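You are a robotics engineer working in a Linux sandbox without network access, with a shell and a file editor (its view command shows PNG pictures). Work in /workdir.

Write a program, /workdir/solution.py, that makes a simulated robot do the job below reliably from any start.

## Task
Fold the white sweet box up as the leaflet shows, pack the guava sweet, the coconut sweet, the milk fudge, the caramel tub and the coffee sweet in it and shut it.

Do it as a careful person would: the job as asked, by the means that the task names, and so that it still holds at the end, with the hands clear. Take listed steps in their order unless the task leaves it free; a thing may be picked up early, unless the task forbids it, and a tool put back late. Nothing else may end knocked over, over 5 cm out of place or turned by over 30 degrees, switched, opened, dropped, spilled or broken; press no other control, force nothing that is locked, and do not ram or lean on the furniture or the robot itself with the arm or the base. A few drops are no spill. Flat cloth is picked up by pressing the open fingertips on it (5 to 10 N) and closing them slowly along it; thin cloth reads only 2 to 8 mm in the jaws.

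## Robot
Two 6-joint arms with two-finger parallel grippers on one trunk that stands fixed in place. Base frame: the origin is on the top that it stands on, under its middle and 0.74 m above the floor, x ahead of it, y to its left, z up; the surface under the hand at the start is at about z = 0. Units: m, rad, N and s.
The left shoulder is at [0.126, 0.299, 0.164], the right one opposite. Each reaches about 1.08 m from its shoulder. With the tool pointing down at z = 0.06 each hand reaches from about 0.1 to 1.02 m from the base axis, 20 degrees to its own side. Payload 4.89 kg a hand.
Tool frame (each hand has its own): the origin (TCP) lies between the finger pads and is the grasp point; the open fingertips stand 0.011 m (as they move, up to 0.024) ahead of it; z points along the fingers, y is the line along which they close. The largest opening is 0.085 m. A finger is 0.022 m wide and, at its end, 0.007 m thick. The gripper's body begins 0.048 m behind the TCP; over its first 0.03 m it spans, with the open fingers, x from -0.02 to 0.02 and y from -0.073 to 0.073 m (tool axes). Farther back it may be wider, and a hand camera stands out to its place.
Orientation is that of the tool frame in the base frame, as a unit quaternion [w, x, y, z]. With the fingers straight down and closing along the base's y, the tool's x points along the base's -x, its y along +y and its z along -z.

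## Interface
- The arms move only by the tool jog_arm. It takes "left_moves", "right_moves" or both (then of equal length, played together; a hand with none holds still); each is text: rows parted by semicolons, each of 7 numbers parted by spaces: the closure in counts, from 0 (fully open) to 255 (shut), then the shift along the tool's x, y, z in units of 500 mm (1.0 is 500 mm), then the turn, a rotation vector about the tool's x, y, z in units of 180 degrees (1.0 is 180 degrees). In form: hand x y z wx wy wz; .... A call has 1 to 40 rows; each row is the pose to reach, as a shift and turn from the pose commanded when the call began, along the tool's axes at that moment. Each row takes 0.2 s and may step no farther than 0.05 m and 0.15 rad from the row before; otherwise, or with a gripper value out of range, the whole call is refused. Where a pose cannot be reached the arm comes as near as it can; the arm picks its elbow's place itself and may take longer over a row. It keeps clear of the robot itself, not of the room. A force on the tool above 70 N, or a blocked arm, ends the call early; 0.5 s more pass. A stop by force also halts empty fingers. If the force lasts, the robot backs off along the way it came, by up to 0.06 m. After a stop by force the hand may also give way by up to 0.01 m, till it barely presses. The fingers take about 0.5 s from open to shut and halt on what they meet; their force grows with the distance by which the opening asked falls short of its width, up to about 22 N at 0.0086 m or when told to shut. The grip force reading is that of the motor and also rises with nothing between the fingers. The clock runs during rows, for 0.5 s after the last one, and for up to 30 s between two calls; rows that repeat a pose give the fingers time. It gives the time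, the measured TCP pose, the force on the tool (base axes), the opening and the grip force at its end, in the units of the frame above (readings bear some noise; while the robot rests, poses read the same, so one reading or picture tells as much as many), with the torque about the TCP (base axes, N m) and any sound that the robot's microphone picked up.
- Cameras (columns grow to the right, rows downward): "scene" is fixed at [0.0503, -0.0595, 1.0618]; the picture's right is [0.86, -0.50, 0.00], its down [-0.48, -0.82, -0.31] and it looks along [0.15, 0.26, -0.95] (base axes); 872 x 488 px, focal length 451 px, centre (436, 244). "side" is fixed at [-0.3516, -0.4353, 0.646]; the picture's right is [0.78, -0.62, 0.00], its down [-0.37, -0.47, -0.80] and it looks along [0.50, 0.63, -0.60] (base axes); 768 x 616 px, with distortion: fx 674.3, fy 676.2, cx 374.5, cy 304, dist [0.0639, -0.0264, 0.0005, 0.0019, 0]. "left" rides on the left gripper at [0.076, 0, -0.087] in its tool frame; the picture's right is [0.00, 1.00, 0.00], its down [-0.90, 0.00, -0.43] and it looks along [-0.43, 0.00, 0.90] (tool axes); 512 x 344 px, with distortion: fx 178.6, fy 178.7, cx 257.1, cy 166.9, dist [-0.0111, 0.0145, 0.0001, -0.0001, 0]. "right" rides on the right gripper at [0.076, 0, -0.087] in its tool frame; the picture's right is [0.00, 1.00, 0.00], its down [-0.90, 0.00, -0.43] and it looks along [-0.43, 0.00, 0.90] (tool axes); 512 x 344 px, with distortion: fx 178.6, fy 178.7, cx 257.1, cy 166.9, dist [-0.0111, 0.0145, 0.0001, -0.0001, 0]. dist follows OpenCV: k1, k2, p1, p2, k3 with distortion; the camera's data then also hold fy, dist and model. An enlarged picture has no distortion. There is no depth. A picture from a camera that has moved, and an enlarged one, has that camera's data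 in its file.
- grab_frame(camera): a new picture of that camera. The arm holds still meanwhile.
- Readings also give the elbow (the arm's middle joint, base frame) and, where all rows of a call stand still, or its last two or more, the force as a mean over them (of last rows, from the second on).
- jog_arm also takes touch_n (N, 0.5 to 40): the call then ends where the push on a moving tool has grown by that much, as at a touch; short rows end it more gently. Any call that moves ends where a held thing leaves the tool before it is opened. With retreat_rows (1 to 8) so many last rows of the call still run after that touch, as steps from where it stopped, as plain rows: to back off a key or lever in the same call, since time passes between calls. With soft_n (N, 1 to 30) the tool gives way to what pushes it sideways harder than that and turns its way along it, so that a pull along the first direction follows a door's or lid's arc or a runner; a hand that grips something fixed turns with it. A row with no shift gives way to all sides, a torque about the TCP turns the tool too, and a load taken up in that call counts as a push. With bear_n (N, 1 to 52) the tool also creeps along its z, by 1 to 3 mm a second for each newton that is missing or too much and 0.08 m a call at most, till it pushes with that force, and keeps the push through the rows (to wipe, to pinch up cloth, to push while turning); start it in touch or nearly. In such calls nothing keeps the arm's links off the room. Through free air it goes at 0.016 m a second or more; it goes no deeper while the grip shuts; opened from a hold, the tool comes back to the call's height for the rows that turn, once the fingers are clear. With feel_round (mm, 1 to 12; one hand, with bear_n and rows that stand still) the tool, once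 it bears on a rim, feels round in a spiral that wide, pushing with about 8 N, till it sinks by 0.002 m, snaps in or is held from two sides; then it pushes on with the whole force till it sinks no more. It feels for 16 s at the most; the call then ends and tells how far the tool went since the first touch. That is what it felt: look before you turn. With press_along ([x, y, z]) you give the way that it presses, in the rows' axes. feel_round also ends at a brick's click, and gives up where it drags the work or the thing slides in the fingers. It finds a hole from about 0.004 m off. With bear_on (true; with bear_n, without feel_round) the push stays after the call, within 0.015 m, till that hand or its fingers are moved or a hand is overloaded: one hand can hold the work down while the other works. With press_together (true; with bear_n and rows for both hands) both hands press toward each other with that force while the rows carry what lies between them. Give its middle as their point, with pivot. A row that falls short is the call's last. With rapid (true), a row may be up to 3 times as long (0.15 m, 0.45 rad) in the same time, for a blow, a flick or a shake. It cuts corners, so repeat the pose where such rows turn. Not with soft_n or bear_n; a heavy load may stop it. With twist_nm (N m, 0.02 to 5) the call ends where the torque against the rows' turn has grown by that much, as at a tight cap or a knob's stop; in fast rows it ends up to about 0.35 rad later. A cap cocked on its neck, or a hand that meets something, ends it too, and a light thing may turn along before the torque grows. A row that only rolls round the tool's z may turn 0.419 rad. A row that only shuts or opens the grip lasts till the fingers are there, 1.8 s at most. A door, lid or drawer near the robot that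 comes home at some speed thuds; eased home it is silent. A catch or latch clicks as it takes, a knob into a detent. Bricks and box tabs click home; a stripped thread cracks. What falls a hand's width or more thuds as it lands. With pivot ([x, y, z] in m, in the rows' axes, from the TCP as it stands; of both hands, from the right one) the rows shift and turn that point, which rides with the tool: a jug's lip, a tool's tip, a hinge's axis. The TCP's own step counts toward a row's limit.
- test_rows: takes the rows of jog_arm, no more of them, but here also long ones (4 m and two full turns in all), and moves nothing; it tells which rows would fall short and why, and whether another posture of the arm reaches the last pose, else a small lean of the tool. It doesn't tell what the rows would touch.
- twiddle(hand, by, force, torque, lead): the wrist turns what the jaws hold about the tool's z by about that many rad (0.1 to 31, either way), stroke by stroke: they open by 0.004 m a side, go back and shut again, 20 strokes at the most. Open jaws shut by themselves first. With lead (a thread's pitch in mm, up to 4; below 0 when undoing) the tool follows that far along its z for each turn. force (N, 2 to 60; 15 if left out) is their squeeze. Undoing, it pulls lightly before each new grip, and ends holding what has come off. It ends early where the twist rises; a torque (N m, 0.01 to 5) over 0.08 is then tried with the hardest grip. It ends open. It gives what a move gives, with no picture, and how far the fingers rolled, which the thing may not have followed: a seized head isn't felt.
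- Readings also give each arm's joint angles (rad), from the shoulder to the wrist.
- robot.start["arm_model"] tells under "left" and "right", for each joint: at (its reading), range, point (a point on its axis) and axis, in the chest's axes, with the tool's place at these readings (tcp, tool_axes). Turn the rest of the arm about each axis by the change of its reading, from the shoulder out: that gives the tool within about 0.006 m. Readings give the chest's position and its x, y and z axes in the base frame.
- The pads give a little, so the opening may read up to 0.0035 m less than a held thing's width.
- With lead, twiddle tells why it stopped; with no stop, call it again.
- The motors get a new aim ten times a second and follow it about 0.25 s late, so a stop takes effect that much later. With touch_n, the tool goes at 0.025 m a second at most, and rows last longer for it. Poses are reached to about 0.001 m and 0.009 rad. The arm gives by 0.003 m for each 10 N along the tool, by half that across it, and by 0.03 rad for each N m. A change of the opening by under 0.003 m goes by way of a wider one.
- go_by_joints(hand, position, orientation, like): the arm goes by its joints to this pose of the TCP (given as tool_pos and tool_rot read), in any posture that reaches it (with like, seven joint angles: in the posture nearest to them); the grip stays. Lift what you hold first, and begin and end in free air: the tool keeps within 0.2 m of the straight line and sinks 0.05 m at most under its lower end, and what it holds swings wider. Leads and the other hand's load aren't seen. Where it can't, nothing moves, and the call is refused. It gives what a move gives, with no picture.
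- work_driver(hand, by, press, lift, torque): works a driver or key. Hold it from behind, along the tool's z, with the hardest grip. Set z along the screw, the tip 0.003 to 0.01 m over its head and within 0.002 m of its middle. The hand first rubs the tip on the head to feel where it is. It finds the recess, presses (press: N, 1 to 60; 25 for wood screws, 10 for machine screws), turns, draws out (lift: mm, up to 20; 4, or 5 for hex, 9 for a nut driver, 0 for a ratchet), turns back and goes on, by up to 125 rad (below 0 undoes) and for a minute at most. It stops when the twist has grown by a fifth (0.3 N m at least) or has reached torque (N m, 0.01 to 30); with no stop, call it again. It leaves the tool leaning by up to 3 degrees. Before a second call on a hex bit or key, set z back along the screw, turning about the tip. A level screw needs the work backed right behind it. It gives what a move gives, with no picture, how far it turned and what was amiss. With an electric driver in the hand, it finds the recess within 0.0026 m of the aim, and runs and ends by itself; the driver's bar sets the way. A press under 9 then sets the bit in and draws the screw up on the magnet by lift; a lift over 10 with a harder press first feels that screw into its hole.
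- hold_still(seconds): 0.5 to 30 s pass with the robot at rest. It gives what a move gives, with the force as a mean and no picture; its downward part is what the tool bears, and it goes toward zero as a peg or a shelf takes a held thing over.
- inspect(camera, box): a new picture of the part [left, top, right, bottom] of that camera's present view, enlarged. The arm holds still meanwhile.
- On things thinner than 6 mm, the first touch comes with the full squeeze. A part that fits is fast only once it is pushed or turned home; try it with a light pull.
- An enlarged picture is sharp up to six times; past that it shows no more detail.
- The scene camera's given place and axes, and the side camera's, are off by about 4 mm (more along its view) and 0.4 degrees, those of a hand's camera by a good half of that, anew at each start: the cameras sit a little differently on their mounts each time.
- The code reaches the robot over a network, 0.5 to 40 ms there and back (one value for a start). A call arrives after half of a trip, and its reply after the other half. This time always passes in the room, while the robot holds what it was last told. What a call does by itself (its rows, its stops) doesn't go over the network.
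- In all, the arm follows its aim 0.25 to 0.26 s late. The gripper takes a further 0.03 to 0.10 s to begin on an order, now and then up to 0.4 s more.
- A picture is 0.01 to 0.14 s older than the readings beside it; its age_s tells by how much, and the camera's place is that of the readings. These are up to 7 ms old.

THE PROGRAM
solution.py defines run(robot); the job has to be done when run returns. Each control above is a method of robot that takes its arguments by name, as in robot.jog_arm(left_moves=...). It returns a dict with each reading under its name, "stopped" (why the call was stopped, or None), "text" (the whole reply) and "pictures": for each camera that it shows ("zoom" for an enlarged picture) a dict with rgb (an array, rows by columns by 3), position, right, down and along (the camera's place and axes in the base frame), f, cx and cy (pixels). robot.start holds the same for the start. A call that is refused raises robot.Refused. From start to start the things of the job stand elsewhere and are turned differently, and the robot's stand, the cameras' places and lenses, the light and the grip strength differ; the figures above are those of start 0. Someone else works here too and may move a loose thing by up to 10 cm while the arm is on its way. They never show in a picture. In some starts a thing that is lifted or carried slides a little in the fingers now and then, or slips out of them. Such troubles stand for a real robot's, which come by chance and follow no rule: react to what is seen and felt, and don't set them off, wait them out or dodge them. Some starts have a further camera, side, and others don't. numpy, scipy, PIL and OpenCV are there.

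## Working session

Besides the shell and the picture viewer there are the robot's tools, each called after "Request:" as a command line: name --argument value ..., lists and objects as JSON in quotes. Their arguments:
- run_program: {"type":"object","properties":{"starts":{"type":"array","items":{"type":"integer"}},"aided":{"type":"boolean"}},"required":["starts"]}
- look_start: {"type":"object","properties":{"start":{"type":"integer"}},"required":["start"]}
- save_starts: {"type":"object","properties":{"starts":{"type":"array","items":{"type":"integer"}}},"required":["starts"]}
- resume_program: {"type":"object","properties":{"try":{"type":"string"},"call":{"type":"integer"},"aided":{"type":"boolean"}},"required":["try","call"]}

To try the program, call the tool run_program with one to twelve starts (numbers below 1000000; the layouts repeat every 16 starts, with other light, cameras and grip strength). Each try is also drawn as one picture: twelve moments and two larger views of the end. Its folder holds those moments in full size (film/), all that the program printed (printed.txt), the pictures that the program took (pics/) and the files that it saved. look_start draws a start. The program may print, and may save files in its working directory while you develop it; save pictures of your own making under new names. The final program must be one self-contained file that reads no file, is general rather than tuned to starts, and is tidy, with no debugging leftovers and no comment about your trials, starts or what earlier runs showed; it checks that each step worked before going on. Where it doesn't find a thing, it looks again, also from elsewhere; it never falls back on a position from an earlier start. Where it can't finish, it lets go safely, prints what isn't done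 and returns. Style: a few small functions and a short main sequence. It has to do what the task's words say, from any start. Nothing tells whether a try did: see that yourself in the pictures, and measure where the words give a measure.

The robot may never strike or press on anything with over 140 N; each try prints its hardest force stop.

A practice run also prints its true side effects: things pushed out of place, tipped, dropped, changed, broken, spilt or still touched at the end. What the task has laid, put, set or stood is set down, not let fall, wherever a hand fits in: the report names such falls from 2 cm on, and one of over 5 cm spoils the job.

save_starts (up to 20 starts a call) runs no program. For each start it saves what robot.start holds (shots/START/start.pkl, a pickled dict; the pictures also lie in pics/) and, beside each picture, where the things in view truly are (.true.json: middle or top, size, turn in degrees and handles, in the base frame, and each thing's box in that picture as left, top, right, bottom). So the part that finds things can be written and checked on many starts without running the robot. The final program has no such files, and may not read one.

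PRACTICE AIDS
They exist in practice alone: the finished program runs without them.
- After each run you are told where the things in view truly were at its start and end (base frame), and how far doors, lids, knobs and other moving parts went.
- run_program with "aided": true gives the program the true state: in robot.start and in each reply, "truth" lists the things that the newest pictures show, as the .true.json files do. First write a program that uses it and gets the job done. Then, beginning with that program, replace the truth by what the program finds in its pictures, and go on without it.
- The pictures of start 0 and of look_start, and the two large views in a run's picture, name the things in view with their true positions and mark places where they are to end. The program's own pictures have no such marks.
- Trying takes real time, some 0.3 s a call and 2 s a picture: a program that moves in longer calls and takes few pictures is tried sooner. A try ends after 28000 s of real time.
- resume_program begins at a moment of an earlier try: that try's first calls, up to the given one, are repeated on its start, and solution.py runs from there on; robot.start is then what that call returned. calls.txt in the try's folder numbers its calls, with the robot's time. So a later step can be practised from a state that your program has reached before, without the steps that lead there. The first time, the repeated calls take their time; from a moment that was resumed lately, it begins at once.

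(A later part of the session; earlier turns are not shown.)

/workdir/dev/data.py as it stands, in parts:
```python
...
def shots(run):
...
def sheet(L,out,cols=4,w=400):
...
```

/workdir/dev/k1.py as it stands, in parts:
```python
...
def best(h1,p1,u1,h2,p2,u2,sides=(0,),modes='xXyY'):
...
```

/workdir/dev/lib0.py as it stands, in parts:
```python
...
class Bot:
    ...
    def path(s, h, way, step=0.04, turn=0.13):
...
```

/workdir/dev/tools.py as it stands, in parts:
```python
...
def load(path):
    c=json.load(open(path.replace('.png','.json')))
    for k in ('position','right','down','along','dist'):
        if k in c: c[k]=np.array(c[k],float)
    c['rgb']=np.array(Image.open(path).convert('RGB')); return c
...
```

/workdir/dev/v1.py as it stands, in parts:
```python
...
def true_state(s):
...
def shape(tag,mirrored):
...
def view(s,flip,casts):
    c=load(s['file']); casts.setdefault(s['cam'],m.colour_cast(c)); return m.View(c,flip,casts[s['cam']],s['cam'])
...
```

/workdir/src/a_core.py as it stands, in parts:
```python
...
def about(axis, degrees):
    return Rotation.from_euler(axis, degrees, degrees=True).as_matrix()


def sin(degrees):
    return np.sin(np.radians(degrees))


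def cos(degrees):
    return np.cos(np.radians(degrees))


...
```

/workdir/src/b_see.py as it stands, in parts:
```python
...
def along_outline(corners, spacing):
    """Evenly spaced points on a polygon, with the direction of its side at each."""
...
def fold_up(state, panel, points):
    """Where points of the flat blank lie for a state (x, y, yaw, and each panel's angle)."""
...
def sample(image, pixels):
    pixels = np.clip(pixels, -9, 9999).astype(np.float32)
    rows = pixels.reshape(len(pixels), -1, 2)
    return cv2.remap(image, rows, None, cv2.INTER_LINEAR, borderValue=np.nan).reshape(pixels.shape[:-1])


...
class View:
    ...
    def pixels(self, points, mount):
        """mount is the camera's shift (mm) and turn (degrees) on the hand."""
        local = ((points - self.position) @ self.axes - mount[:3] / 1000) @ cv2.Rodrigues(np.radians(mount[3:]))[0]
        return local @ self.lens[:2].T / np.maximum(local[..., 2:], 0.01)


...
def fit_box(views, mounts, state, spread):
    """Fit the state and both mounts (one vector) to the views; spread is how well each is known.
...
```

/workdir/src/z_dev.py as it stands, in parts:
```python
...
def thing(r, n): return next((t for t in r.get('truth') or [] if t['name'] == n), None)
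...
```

View /workdir/pics/a.png

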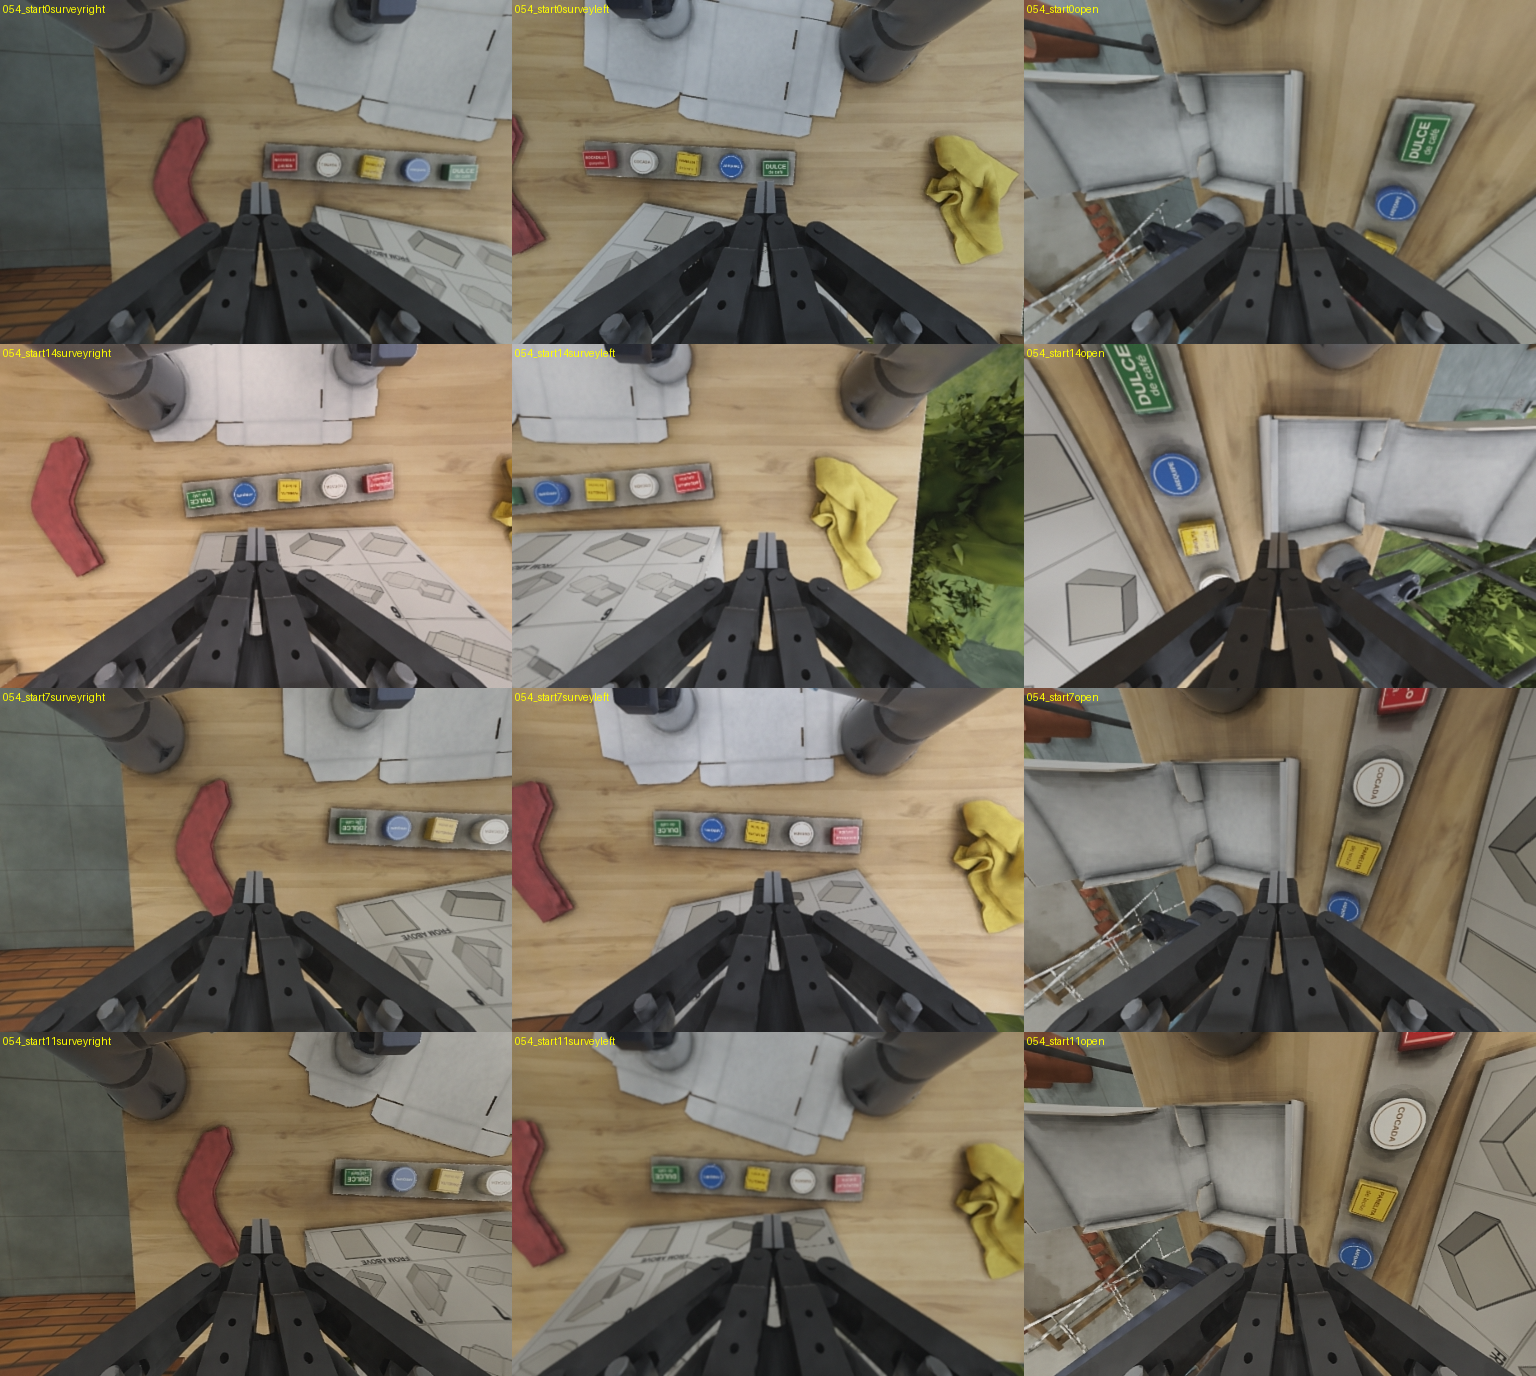

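View /workdir/pics/b.png

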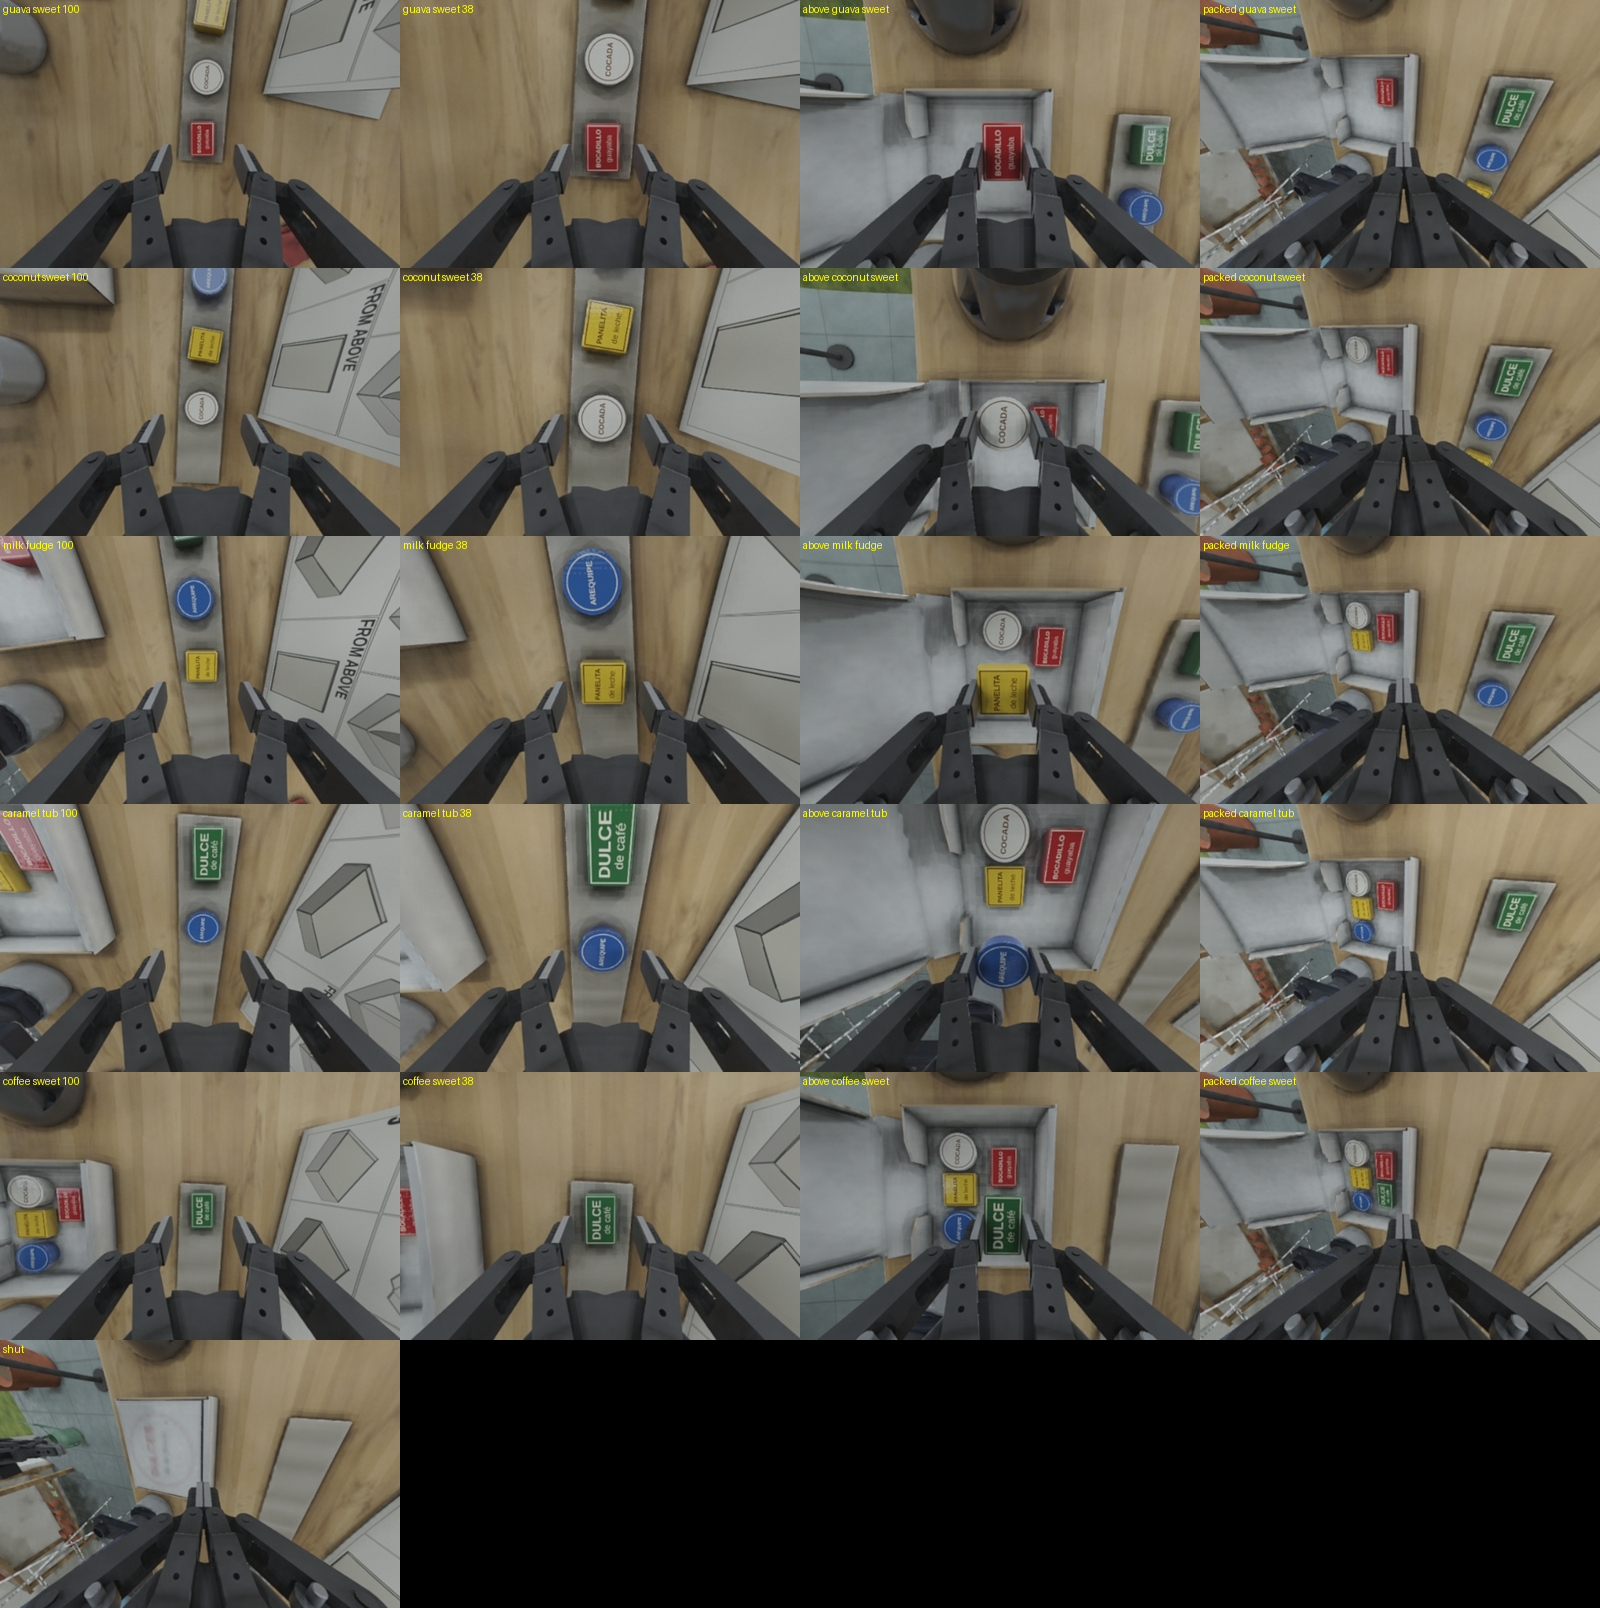

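```bash
cd /workdir && grep -H MOVED runs/*/log.txt | cut -c1-200; python3 - <<'E'
import sys,glob,json; sys.path.insert(0,'/workdir/dev')
import numpy as np
N=["guava sweet","coconut sweet","milk fudge","caramel tub","coffee sweet"]
for f in sorted(glob.glob('/workdir/runs/0[345]*/states.txt')):
    last={}; 
    for s in map(json.loads,open(f)):
        T={t['name']:t for t in s.get('truth') or []}
        if 'right_tool_pos' in s: st=s
        for n in N+['sweets board']:
            if n in T:
                c=np.array(T[n]['centre'])
                if n in last and np.linalg.norm(c-last[n][0])>0.008 and c[2]<0.03 and last[n][0][2]<0.03 and min(np.linalg.norm(c-np.array(st[h+'_tool_pos'])) for h in ('left','right'))>0.02:
                    print(f.split('/')[-2],st['time'],n,last[n][0],last[n][1],'->',c,T[n]['yaw'],T[n].get('tilt'),'board',last.get('sweets board'))
                last[n]=(c,T[n]['yaw'])
E
grep -E "pinch (guava|coco|milk|cara|coff)|above|down" runs/054_start7/log.txt | cut -c1-120
```

```text
runs/048_start10/log.txt:MOVED coconut sweet [0.315 0.26  0.   ] [0.31  0.324 0.   ] 38
runs/054_start1/log.txt:MOVED milk fudge [0.306 0.119 0.   ] [0.308 0.089 0.   ] 38
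034_start12 398.5 guava sweet [0.147 0.222 0.012] -91.0 -> [0.158 0.226 0.012] -94.0 0 board (array([0.3  , 0.117, 0.005]), -90.0)
034_start12 398.5 coconut sweet [0.084 0.24  0.012] -90.0 -> [0.096 0.247 0.012] -93.0 0 board (array([0.3  , 0.117, 0.005]), -90.0)
034_start12 398.5 milk fudge [0.086 0.191 0.012] -89.0 -> [0.096 0.198 0.012] -92.0 0 board (array([0.3  , 0.117, 0.005]), -90.0)
034_start12 398.5 caramel tub [0.089 0.138 0.012] -94.0 -> [0.095 0.145 0.012] -97.0 0 board (array([0.3  , 0.117, 0.005]), -90.0)
034_start12 398.5 coffee sweet [0.148 0.163 0.012] -89.0 -> [0.155 0.168 0.012] -91.0 0 board (array([0.3  , 0.117, 0.005]), -90.0)
034_start12 399.8 guava sweet [0.158 0.226 0.012] -94.0 -> [0.172 0.23  0.012] -92.0 0 board (array([0.3  , 0.117, 0.005]), -90.0)
034_start12 399.8 coconut sweet [0.096 0.247 0.012] -93.0 -> [0.116 0.25  0.012] -89.0 0 board (array([0.3  , 0.117, 0.005]), -90.0)
034_start12 399.8 milk fudge [0.096 0.198 0.012] -92.0 -> [0.11  0.2   0.012] -90.0 0 board (array([0.3  , 0.117, 0.005]), -90.0)
034_start12 399.8 caramel tub [0.095 0.145 0.012] -97.0 -> [0.111 0.146 0.012] -96.0 0 board (array([0.3  , 0.117, 0.005]), -90.0)
034_start12 399.8 coffee sweet [0.155 0.168 0.012] -91.0 -> [0.174 0.171 0.012] -90.0 0 board (array([0.3  , 0.117, 0.005]), -90.0)
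036_start12 359.8 milk fudge [0.073 0.196 0.021] -90.0 -> [0.072 0.199 0.012] -90.0 0 board (array([0.298, 0.117, 0.005]), -90.0)
039_start12 324.9 coconut sweet [0.298 0.205 0.02 ] -90.0 -> [0.308 0.203 0.018] -116.0 0 board (array([0.298, 0.117, 0.005]), -90.0)
040_start12 359.0 guava sweet [0.096 0.227 0.012] -89.0 -> [0.105 0.228 0.012] -86.0 0 board (array([0.298, 0.117, 0.005]), -90.0)
040_start12 359.0 coconut sweet [0.033 0.254 0.027] -89.0 -> [0.041 0.253 0.027] -87.0 90 board (array([0.298, 0.117, 0.005]), -90.0)
040_start12 359.0 coffee sweet [0.043 0.167 0.012] -86.0 -> [0.054 0.166 0.012] -84.0 0 board (array([0.298, 0.117, 0.005]), -90.0)
040_start12 378.9 guava sweet [0.103 0.229 0.012] -86.0 -> [0.093 0.228 0.013] -87.0 1 board (array([0.298, 0.117, 0.005]), -90.0)
040_start12 378.9 coconut sweet [0.039 0.253 0.027] -87.0 -> [0.029 0.252 0.027] -87.0 88 board (array([0.298, 0.117, 0.005]), -90.0)
040_start12 378.9 coffee sweet [0.052 0.166 0.011] -83.0 -> [0.041 0.165 0.012] -84.0 1 board (array([0.298, 0.117, 0.005]), -90.0)
042_start13 312.7 guava sweet [0.115 0.225 0.012] 90.0 -> [0.133 0.222 0.012] 84.0 0 board (array([0.255, 0.288, 0.005]), 86.0)
042_start13 312.7 coconut sweet [0.064 0.246 0.021] 86.0 -> [0.061 0.246 0.012] 83.0 0 board (array([0.255, 0.288, 0.005]), 86.0)
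043_start15 308.6 guava sweet [0.13  0.223 0.02 ] -90.0 -> [0.129 0.224 0.012] -90.0 0 board (array([0.322, 0.168, 0.005]), -90.0)
043_start15 333.4 caramel tub [0.319 0.078 0.018] -89.0 -> [0.318 0.144 0.018] -89.0 0 board (array([0.317, 0.168, 0.005]), -89.0)
048_start10 333.4 coconut sweet [0.315 0.26  0.018] -90.0 -> [0.31  0.324 0.018] -92.0 0 board (array([0.315, 0.17 , 0.005]), -90.0)
054_start1 430.0 milk fudge [0.306 0.119 0.018] -99.0 -> [0.308 0.089 0.018] -99.0 0 board (array([0.306, 0.118, 0.005]), -93.0)
054_start2 85.5 milk fudge [0.254 0.166 0.018] -94.0 -> [0.248 0.195 0.018] -94.0 0 board (array([0.254, 0.166, 0.005]), -88.0)
054_start7 423.7 coconut sweet [0.257 0.262 0.018] -93.0 -> [0.271 0.259 0.018] -112.0 0 board (array([0.254, 0.172, 0.005]), -93.0)
[409.7] pinch guava sweet r: p=[263,344,36] F=[-0.1,0.5,0.4] w=35.9 || BOX [78,195,2] -90 t0; fw=89; iw=91; lf=55; lfe=9
[412.0] above r: p=[109,216,99] F=[-0.1,0.5,-0.4] w=35.9 || BOX [78,195,2] -90 t0; fw=89; iw=91; lbe=91; lfe=90; ls=90; 
[413.5] down r: p=[108,217,34] F=[1.0,0.1,-0.5] w=35.9 || BOX [78,195,2] -90 t0; bw=37; fw=89; iw=91; lfe=90; ls=90; rbe
[421.7] pinch coconut sweet r: p=[257,254,35] F=[-0.5,-0.4,0.2] w=47.5 || BOX [79,194,2] -90 t0; fw=89; iw=90; lf=55; lf
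[424.8] above r: p=[48,238,98] F=[-0.4,-0.5,0.2] w=0.2 || BOX [79,194,2] -90 t0; bw=36; fw=89; iw=90; lbe=91; rbe=91; rf
[426.4] down r: p=[48,239,33] F=[-0.1,0.0,0.3] w=0.2 || BOX [79,194,2] -90 t0; bw=36; fw=89; iw=90; lbe=91; ls=90; rbe=9
[434.6] pinch milk fudge r: p=[255,169,35] F=[1.1,0.1,-0.5] w=43.8 || BOX [79,194,2] -90 t0; fw=89; iw=90; lf=55; lfe=90
[436.9] above r: p=[47,191,98] F=[0.4,-0.6,-0.5] w=43.8 || BOX [79,194,2] -90 t0; bw=36; fw=89; iw=90; lbe=91; lfe=90; l
[438.4] down r: p=[48,191,32] F=[0.2,-0.8,-0.8] w=43.8 || BOX [79,194,2] -90 t0; bw=36; fw=89; iw=90; lbe=91; lfe=90; ls
[446.6] pinch caramel tub r: p=[253,83,33] F=[-0.6,-0.3,0.1] w=47.7 || BOX [79,194,2] -90 t0; fw=89; iw=90; lf=55; lfe=9
[449.0] above r: p=[49,142,97] F=[0.0,-0.6,-0.3] w=47.7 || BOX [79,194,2] -90 t0; bw=36; fw=89; iw=90; lbe=91; lfe=90; l
[450.5] down r: p=[49,141,31] F=[0.0,0.1,-0.9] w=47.7 || BOX [79,194,2] -90 t0; bw=36; fw=89; iw=90; lbe=91; lfe=90; ls=
[458.6] pinch coffee sweet r: p=[246,-13,37] F=[0.0,0.1,0.2] w=33.9 || BOX [79,194,2] -90 t0; fw=89; iw=90; l=4; lf=55; 
[460.9] above r: p=[108,158,99] F=[-0.1,-0.2,-0.6] w=33.9 || BOX [79,194,2] -90 t0; bw=36; fw=89; iw=90; lbe=91; lfe=90;
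[462.5] down r: p=[109,156,35] F=[-1.5,-0.3,-0.1] w=33.9 || BOX [79,194,2] -90 t0; bw=36; fw=89; iw=90; lbe=91; lfe=90; 
```

```bash
cd /workdir && cat > dev/v2.py <<'E'
import sys, time, pickle; sys.path.insert(0,'/workdir/dev')
from v1 import *
NS=["guava sweet","coconut sweet","milk fudge","caramel tub","coffee sweet"]
def calib(r):
    import os
    f=f'/tmp/cal_{r}.pkl'
    S=shots(r); flip=S[-1]['flip']; casts={}
    for s in S[:2]: view(s,flip,casts)
    if not os.path.exists(f):
        V=[view(s,flip,casts) for s in S[:7]]
        p,_=true_state(dict(S[6],flip=flip)); st=np.r_[p,shape('',0)]
        g,d,q=m.fit_box(V,{h:np.zeros(6) for h in m.HANDS},st,np.r_[50,50,20,np.zeros(len(m.PANELS)),[2,2,2,.25,.25,.25]*2])
        pickle.dump(dict(zip(m.HANDS,g[-12:].reshape(2,6))),open(f,'wb'))
    return S,flip,casts,pickle.load(open(f,'rb'))
def crop(v,mount,c,yaw,z,half=40,res=0.4):
    a=np.arange(-half,half,res); X,Y=np.meshgrid(a,-a); P=(np.stack([X,Y,0*X],-1)@m.about('z',yaw).T)/1000+[c[0],c[1],z]
    px=v.pixels(P,mount); im=np.stack([np.exp(m.sample(k,px))-8 for k in (v.red,v.green,v.blue)],-1)
    return np.clip(np.nan_to_num(im)*1.2,0,255).astype(np.uint8)
if __name__=='__main__':
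    L=[]
    for r in sys.argv[1:]:
        S,flip,casts,M=calib(r)
        for tag,n in [(n+' 38',n) for n in NS]+[('packed coffee sweet',n) for n in NS]+[('open','coconut sweet'),('survey','coconut sweet'),('above milk fudge','coconut sweet'),('coconut sweet 100','coconut sweet'),('above coconut sweet','coconut sweet'),('packed coconut sweet','coconut sweet')]:
            s=[s for s in S if s['tag']==tag][-1]; t=s['truth'][n]; v=view(s,flip,casts); c=np.array(t['centre'])*flip
            L.append((tag,crop(v,M[v.hand],c,t['yaw']*flip[1],c[2]+0.009)))
    sheet(L,'/workdir/pics/a.png',8,200)
E
python3 dev/v2.py 054_start0 054_start14 054_start11 054_start5
```

```text
(no output)
```

View /workdir/pics/a.png

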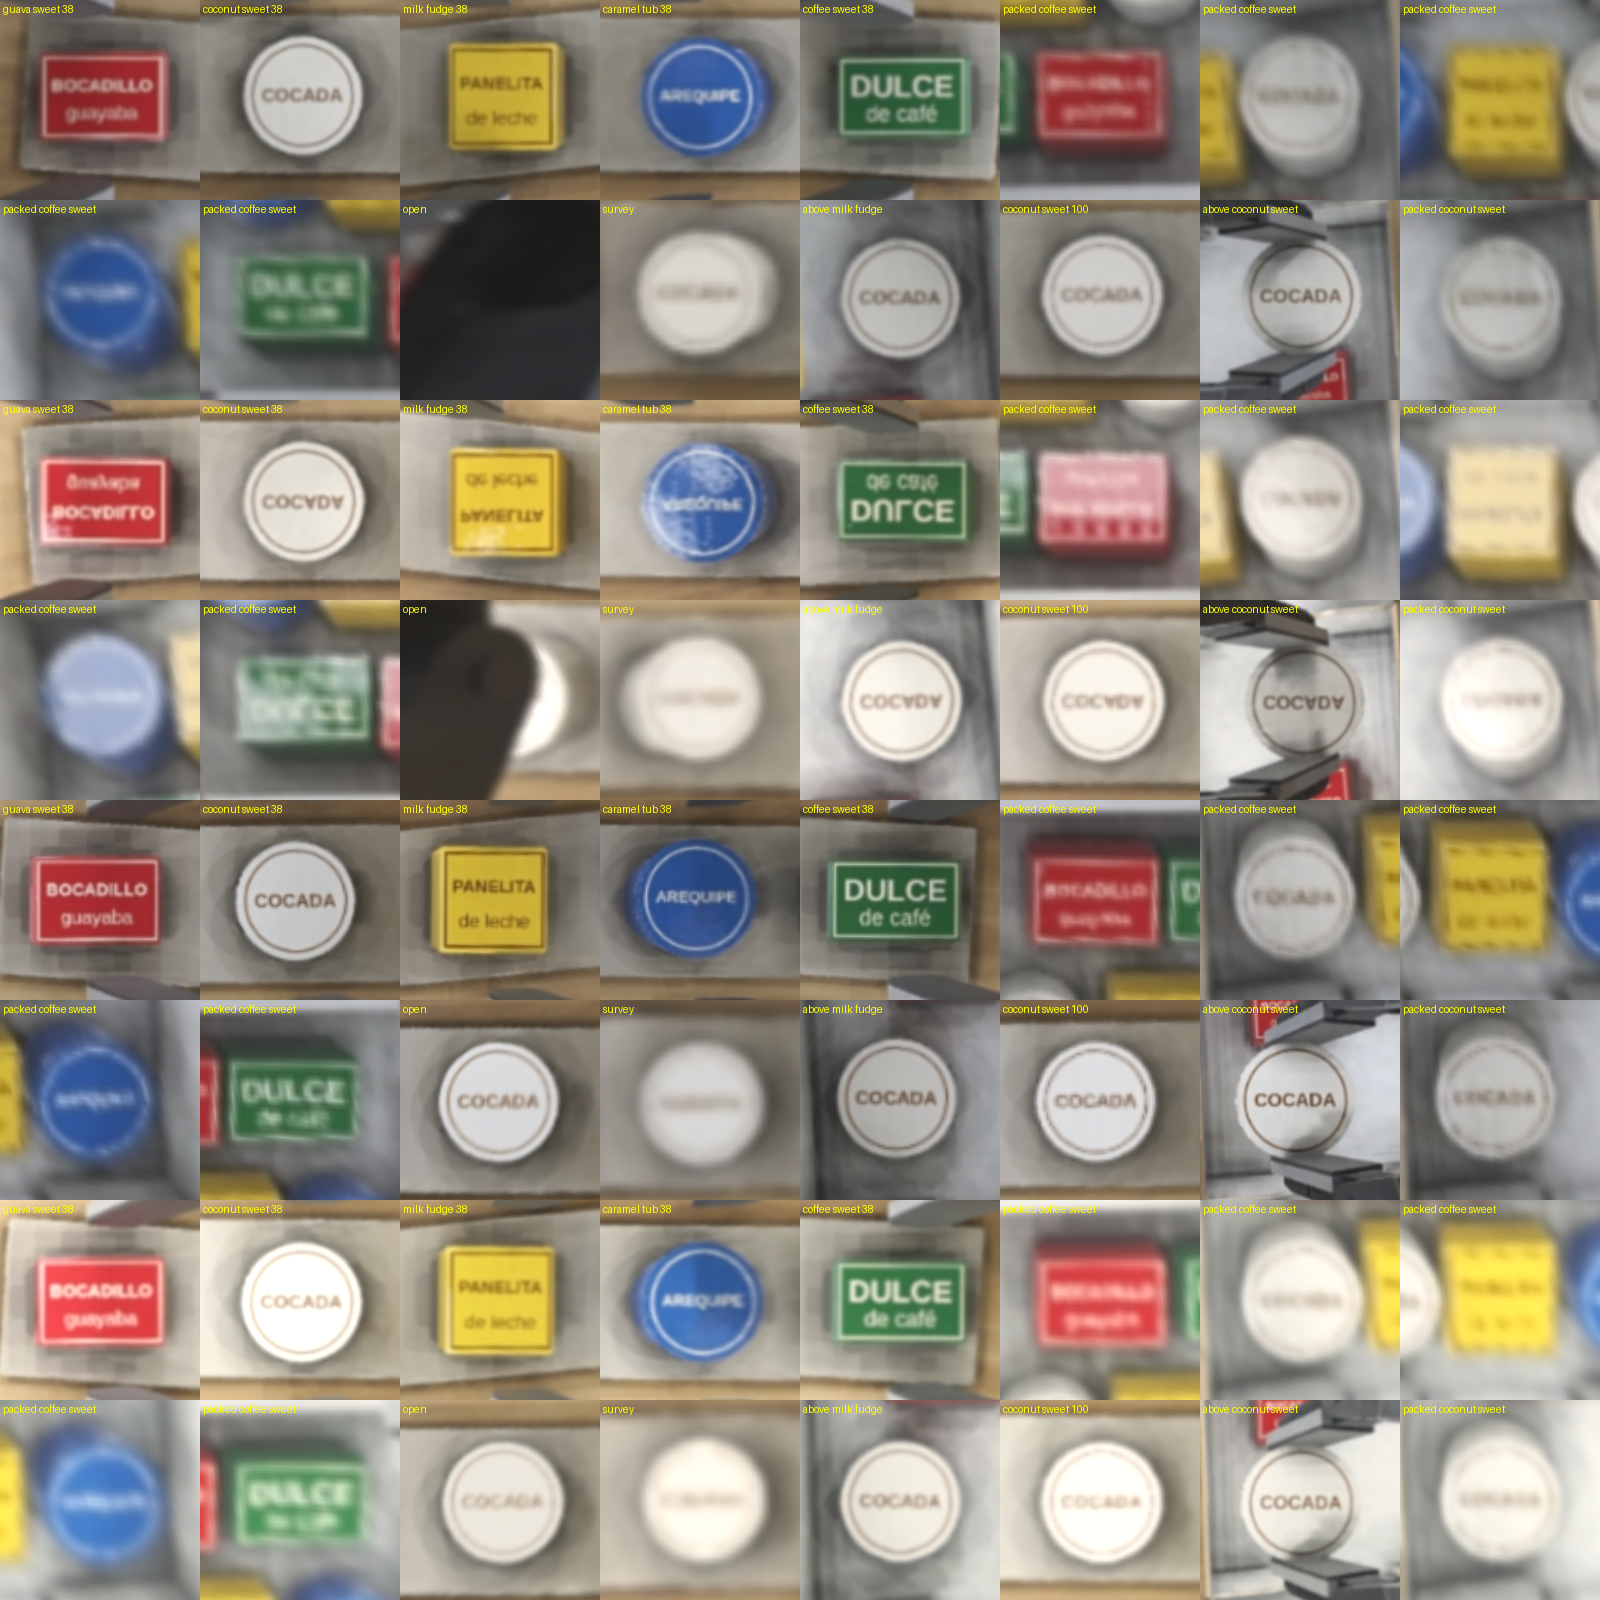

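```bash
cd /workdir && cat > src/b_vote.py <<'E'


# ---------------------------------------------------------------- searching

def rectangle(length, width):
    return np.multiply([(1, -1), (1, 1), (-1, 1), (-1, -1)], (length / 2, width / 2))


def disc(width):
    return np.array([(cos(a), sin(a)) for a in range(0, 360, 15)]) * width / 2


def pairs_across(corners, spacing, depth, z):
    """Pairs of points (mm), one depth inside an outline and one as far outside."""
    points, directions = along_outline(corners, spacing)
    outward = directions @ [[0, -1], [1, 0]] * np.sign(cv2.contourArea(np.float32(corners), True))
    return np.insert(np.stack([points - depth * outward, points + depth * outward], axis=1), 2, z, axis=2)


def sample_placed(view, image, points, places):
    """The picture's values at a thing's points (mm), for each place (x, y, yaw) of the thing."""
    flat = points.reshape(-1, 3)
    turned = np.exp(1j * np.radians(places[:, 2:])) * (flat[:, 0] + 1j * flat[:, 1])
    world = np.dstack([turned.real + places[:, :1], turned.imag + places[:, 1:2], 0 * turned.real + flat[:, 2]])
    return sample(image, view.pixels(world / 1000, view.mount)).reshape(len(places), *points.shape[:-1])


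def best_place(score, middle, reach, step, rounds=3):
    """Search a grid of places round middle, then finer ones round the best. Gives it and its score."""
    reach, step = np.array(reach, float), np.array(step, float)
    for _ in range(rounds):
        grid = np.meshgrid(*[np.arange(-count, count + 1) * size for count, size in zip(np.round(reach / step), step)])
        places = middle + np.stack(grid, axis=-1).reshape(-1, 3)
        scores = np.concatenate([score(part) for part in np.array_split(places, 1 + len(places) // 1000)])
        middle, reach, step = places[scores.argmax()], np.minimum(reach, step), step / 3
    return middle, scores.max()


def search_wood(views, pairs, middle, reach, step):
    """Where an outline best parts the wood outside from a thing inside that is not wood."""
    def score(places):
        wood = np.array([sample_placed(view, view.wood, pairs, places) for view in views])
        return np.nan_to_num(wood[..., 1] - 2 * wood[..., 0]).mean(axis=(0, 2))
    return best_place(score, middle, reach, step)


def box_pairs(angles):
    flat = [pairs_across(corners, 25, 6, 0) for _, _, corners in PANELS.values()]
    return np.concatenate([fold_up([0, 0, 0, *angles], [index], pairs) * 1000 for index, pairs in enumerate(flat)])


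SWEETS = {"guava sweet": (rectangle(52, 36), lambda v: (v.red - v.green - 0.2).clip(0, 0.5) / 0.12),
          "coconut sweet": (disc(48), lambda v: np.minimum.reduce([v.red, v.green, v.blue]) / 0.08),
          "milk fudge": (rectangle(44, 44), lambda v: (v.green - v.blue - 0.3).clip(0, 0.5) / 0.12),
          "caramel tub": (disc(48), lambda v: (v.blue - v.red - 0.1).clip(0, 0.5) / 0.12),
          "coffee sweet": (rectangle(54, 34), lambda v: (v.green - v.red - 0.0).clip(0, 0.5) / 0.12)}


def search_sweet(view, name, floor, middle, reach):
    """Where the sweet's colour best ends at its outline, be that the top's or the foot's."""
    corners, colour = SWEETS[name]
    image = colour(view)

    def search(depths, spacing, *region):
        pairs = np.array([[pairs_across(corners, spacing, depth, z) for z in (floor + 17.5, floor + 1)] for depth in depths])

        def score(places):
            values = sample_placed(view, image, pairs, places)
            return np.nan_to_num(np.tanh(values[..., 0] - values[..., 1])).max(axis=2).mean(axis=(1, 2))
        return best_place(score, *region)

    turn = len(corners) == 4
    place, _ = search([5], 12, middle, (*reach, 90 * turn), (6, 6, 18), 1)
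    return search([1, 5], 5, place, (6, 6, 18 * turn), (2, 2, 4))
E
cat > dev/v3.py <<'E'
import sys, time, collections; sys.path.insert(0,'/workdir/dev')
from v2 import *
exec(compile(open('/workdir/src/b_vote.py').read(),'bv','exec'),m.__dict__)
def wrap(a,p): return (a+p/2)%p-p/2
if __name__=='__main__':
  for r in sys.argv[1:]:
    S,flip,casts,M=calib(r)
    V=[view(s,np.ones(3),casts) for s in S[:2]]
    for v in V: v.mount=np.zeros(6)
    t0=time.time(); p,sc=m.search_wood(V,m.box_pairs(shape('',0)),(80,0,0),(120,300,180),(15,15,8)); t1=time.time()
    b,sb=m.search_wood(V,m.pairs_across(m.rectangle(72,440),25,6,9),(300,0,0),(120,350,30),(10,15,5)); t2=time.time()
    tr,_=true_state(dict(S[1],flip=np.ones(3))); tb=S[1]['truth']['sweets board']
    e=p-tr; e[2]=wrap(e[2],360)
    print(r,'blank',e.round(1),round(sc,3),round(t1-t0,1),'board',(b-[*np.array(tb['centre'][:2])*1000,tb['yaw']%180-90]).round(1),round(sb,2),round(t2-t1,1))
E
python3 dev/v3.py $(cd runs; ls -d 054_*)
```

```text
054_start0 blank [-3.3 -4.3  0.2] 0.131 1.7 board [-2.1 -0.3  0.2] 0.57 0.1
054_start1 blank [ -13.7 -140.7  177.2] 0.053 1.7 board [-115.9  -16.3   -2. ] 0.21 0.1
054_start11 blank [-2.7  1.   0.1] 0.11 1.7 board [118.1 -52.7   8.6] 0.38 0.1
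054_start14 blank [-2.7 -3.7 -0.1] 0.089 1.7 board [-1.1  1.   0. ] 0.39 0.1
054_start2 blank [-1.  -2.7  0.2] 0.103 1.6 board [122.7 -32.7  -5.3] 0.41 0.1
054_start4 blank [ 0.  -3.3  0.3] 0.104 1.5 board [148.3  31.3   1.9] 0.28 0.1
054_start5 blank [-4.3 -2.   0.2] 0.095 1.6 board [115.  -47.3   0.9] 0.22 0.1
054_start7 blank [   1.  -135.3  176.7] 0.062 1.6 board [156.   23.   14.1] 0.34 0.1
054_start8 blank [ 1.  -3.  -0.4] 0.124 1.7 board [0.4 2.  0. ] 0.58 0.1
```

```bash
cd /workdir && cat > /tmp/s2.py <<'E'
import sys; sys.path.insert(0,'/workdir/dev')
from v3 import *
L=[]
for r in ('054_start1','054_start7','054_start5','054_start4'):
    S,flip,casts,M=calib(r)
    for s in S[:2]:
        v=view(s,np.ones(3),casts); L.append((r,s['file'])); L.append((r,np.uint8(np.clip((v.red-v.blue+0.2)/0.7,0,1)*255)[...,None].repeat(3,2)))
        tb=s['truth']['sweets board']; c=np.array(tb['centre']); P=m.about('z',tb['yaw'])@np.array([[0.045,0,0.004],[-0.045,0,0.004],[0.045,0.06,-0.004],[-0.045,-0.06,-0.004]]).T
        print(r,m.sample(v.red-v.blue,v.pixels(P.T+c,np.zeros(6))).round(2), m.sample(v.green,v.pixels(P.T+c,np.zeros(6))).round(2))
sheet(L,'/workdir/pics/a.png',4,400)
E
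python3 /tmp/s2.py
```

```text
054_start1 [0.13 0.1  0.4  0.32] [4.94 4.94 5.01 5.17]
054_start1 [0.11 0.14 0.51 0.38] [4.82 4.88 4.89 5.06]
054_start7 [0.1  0.08 0.38 0.32] [4.76 4.63 4.85 4.95]
054_start7 [0.06 0.1  0.48 0.36] [4.87 4.82 4.86 5.02]
054_start5 [0.13 0.13 0.38 0.33] [5.   4.94 5.06 5.14]
054_start5 [0.13 0.16 0.52 0.38] [4.95 4.95 4.93 5.13]
054_start4 [0.19 0.16 0.4  0.34] [4.91 4.79 4.96 5.12]
054_start4 [0.1  0.14 0.51 0.37] [5.   4.96 4.88 5.07]
```

View /workdir/pics/a.png

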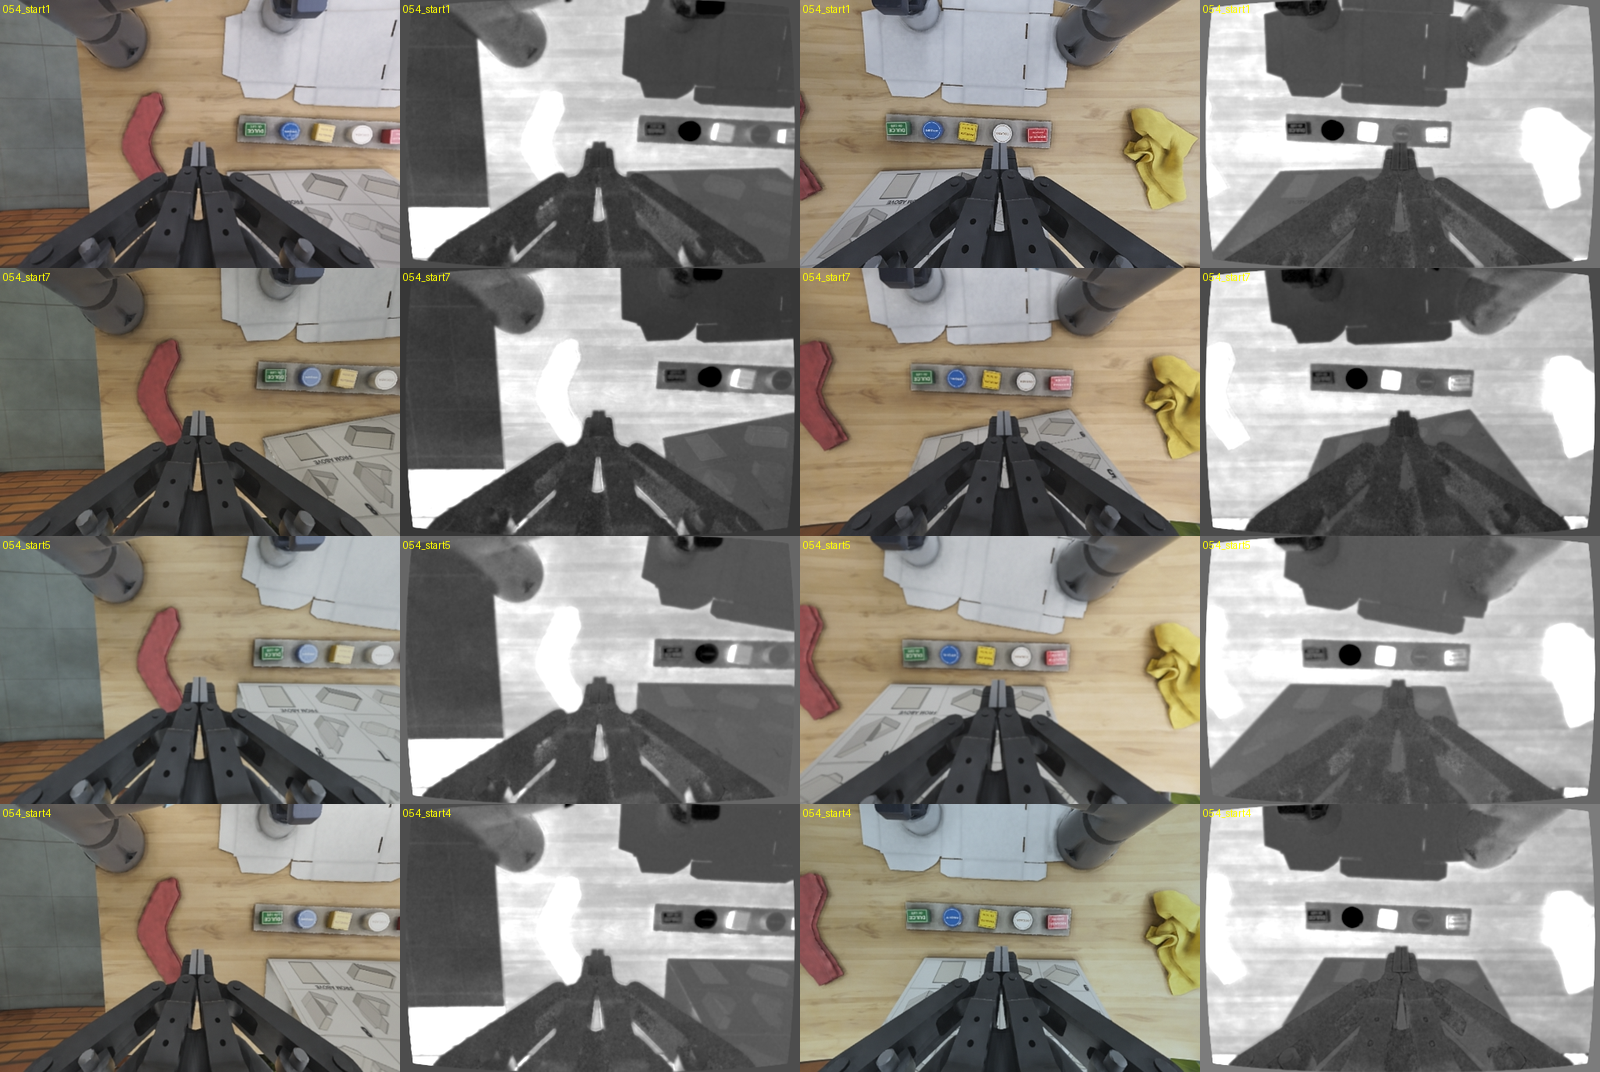

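```bash
cd /workdir && python3 - <<'E'
s=open('src/b_vote.py').read()
s=s.replace("""        wood = np.array([sample_placed(view, view.wood, pairs, places) for view in views])
        return np.nan_to_num(wood[..., 1] - 2 * wood[..., 0]).mean(axis=(0, 2))""","""        inside, outside = np.moveaxis([sample_placed(view, view.wood, pairs, places) for view in views], -1, 0)
        return np.nan_to_num(outside - inside - 0.5 * (inside > 0.85)).mean(axis=(0, 2))""")
s=s.replace("pairs_across(corners, 25, 6, 0)","pairs_across(corners, 25, 9, 0)")
open('src/b_vote.py','w').write(s)
s=open('dev/v3.py').read()
s=s.replace("(15,15,8)); t1=time.time()","(12,12,4)); t1=time.time(); p2,sc2=m.search_wood(V,m.box_pairs(shape('',0)),(80,0,p[2]+180),(120,300,150),(12,12,4))").replace("round(sc,3),","round(sc,3),round(sc2,3),")
s=s.replace("(10,15,5))","(10,15,3))").replace("25,6,9)","25,7,9)")
open('dev/v3.py','w').write(s)
E
python3 dev/v3.py $(cd runs; ls -d 054_*)
```

```text
054_start0 blank [-0.7 -3.   1.1] 0.146 0.106 6.6 board [-2.1 -0.3  0. ] 0.77 5.0
054_start1 blank [-3.7 -3.7  0.3] 0.151 0.105 5.8 board [-1.4 -3.   0. ] 0.68 5.1
054_start11 blank [ 2.  -0.3 -0.3] 0.123 0.085 5.8 board [-1.9  5.7  0.3] 0.69 5.0
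054_start14 blank [ 0.7 -4.  -1.4] 0.11 0.078 6.1 board [-1.1  1.   0.3] 0.66 5.8
054_start2 blank [ 1.  -5.3  0.2] 0.112 0.081 6.7 board [-0.7  0.7 -0.3] 0.79 5.3
054_start4 blank [ 2.7 -3.7  0.3] 0.117 0.085 6.1 board [ 0.6 -0.3  0.3] 0.64 5.4
054_start5 blank [-2.3 -0.3  1.6] 0.114 0.087 6.3 board [-2.8 -0.7  0. ] 0.61 5.1
054_start7 blank [ 4.7 -1.7  0.7] 0.121 0.096 5.8 board [-0.7  3.   0.3] 0.77 5.3
054_start8 blank [-0.3 -2.3  0.9] 0.147 0.103 6.3 board [-0.7  0.3  0. ] 0.74 5.0
```

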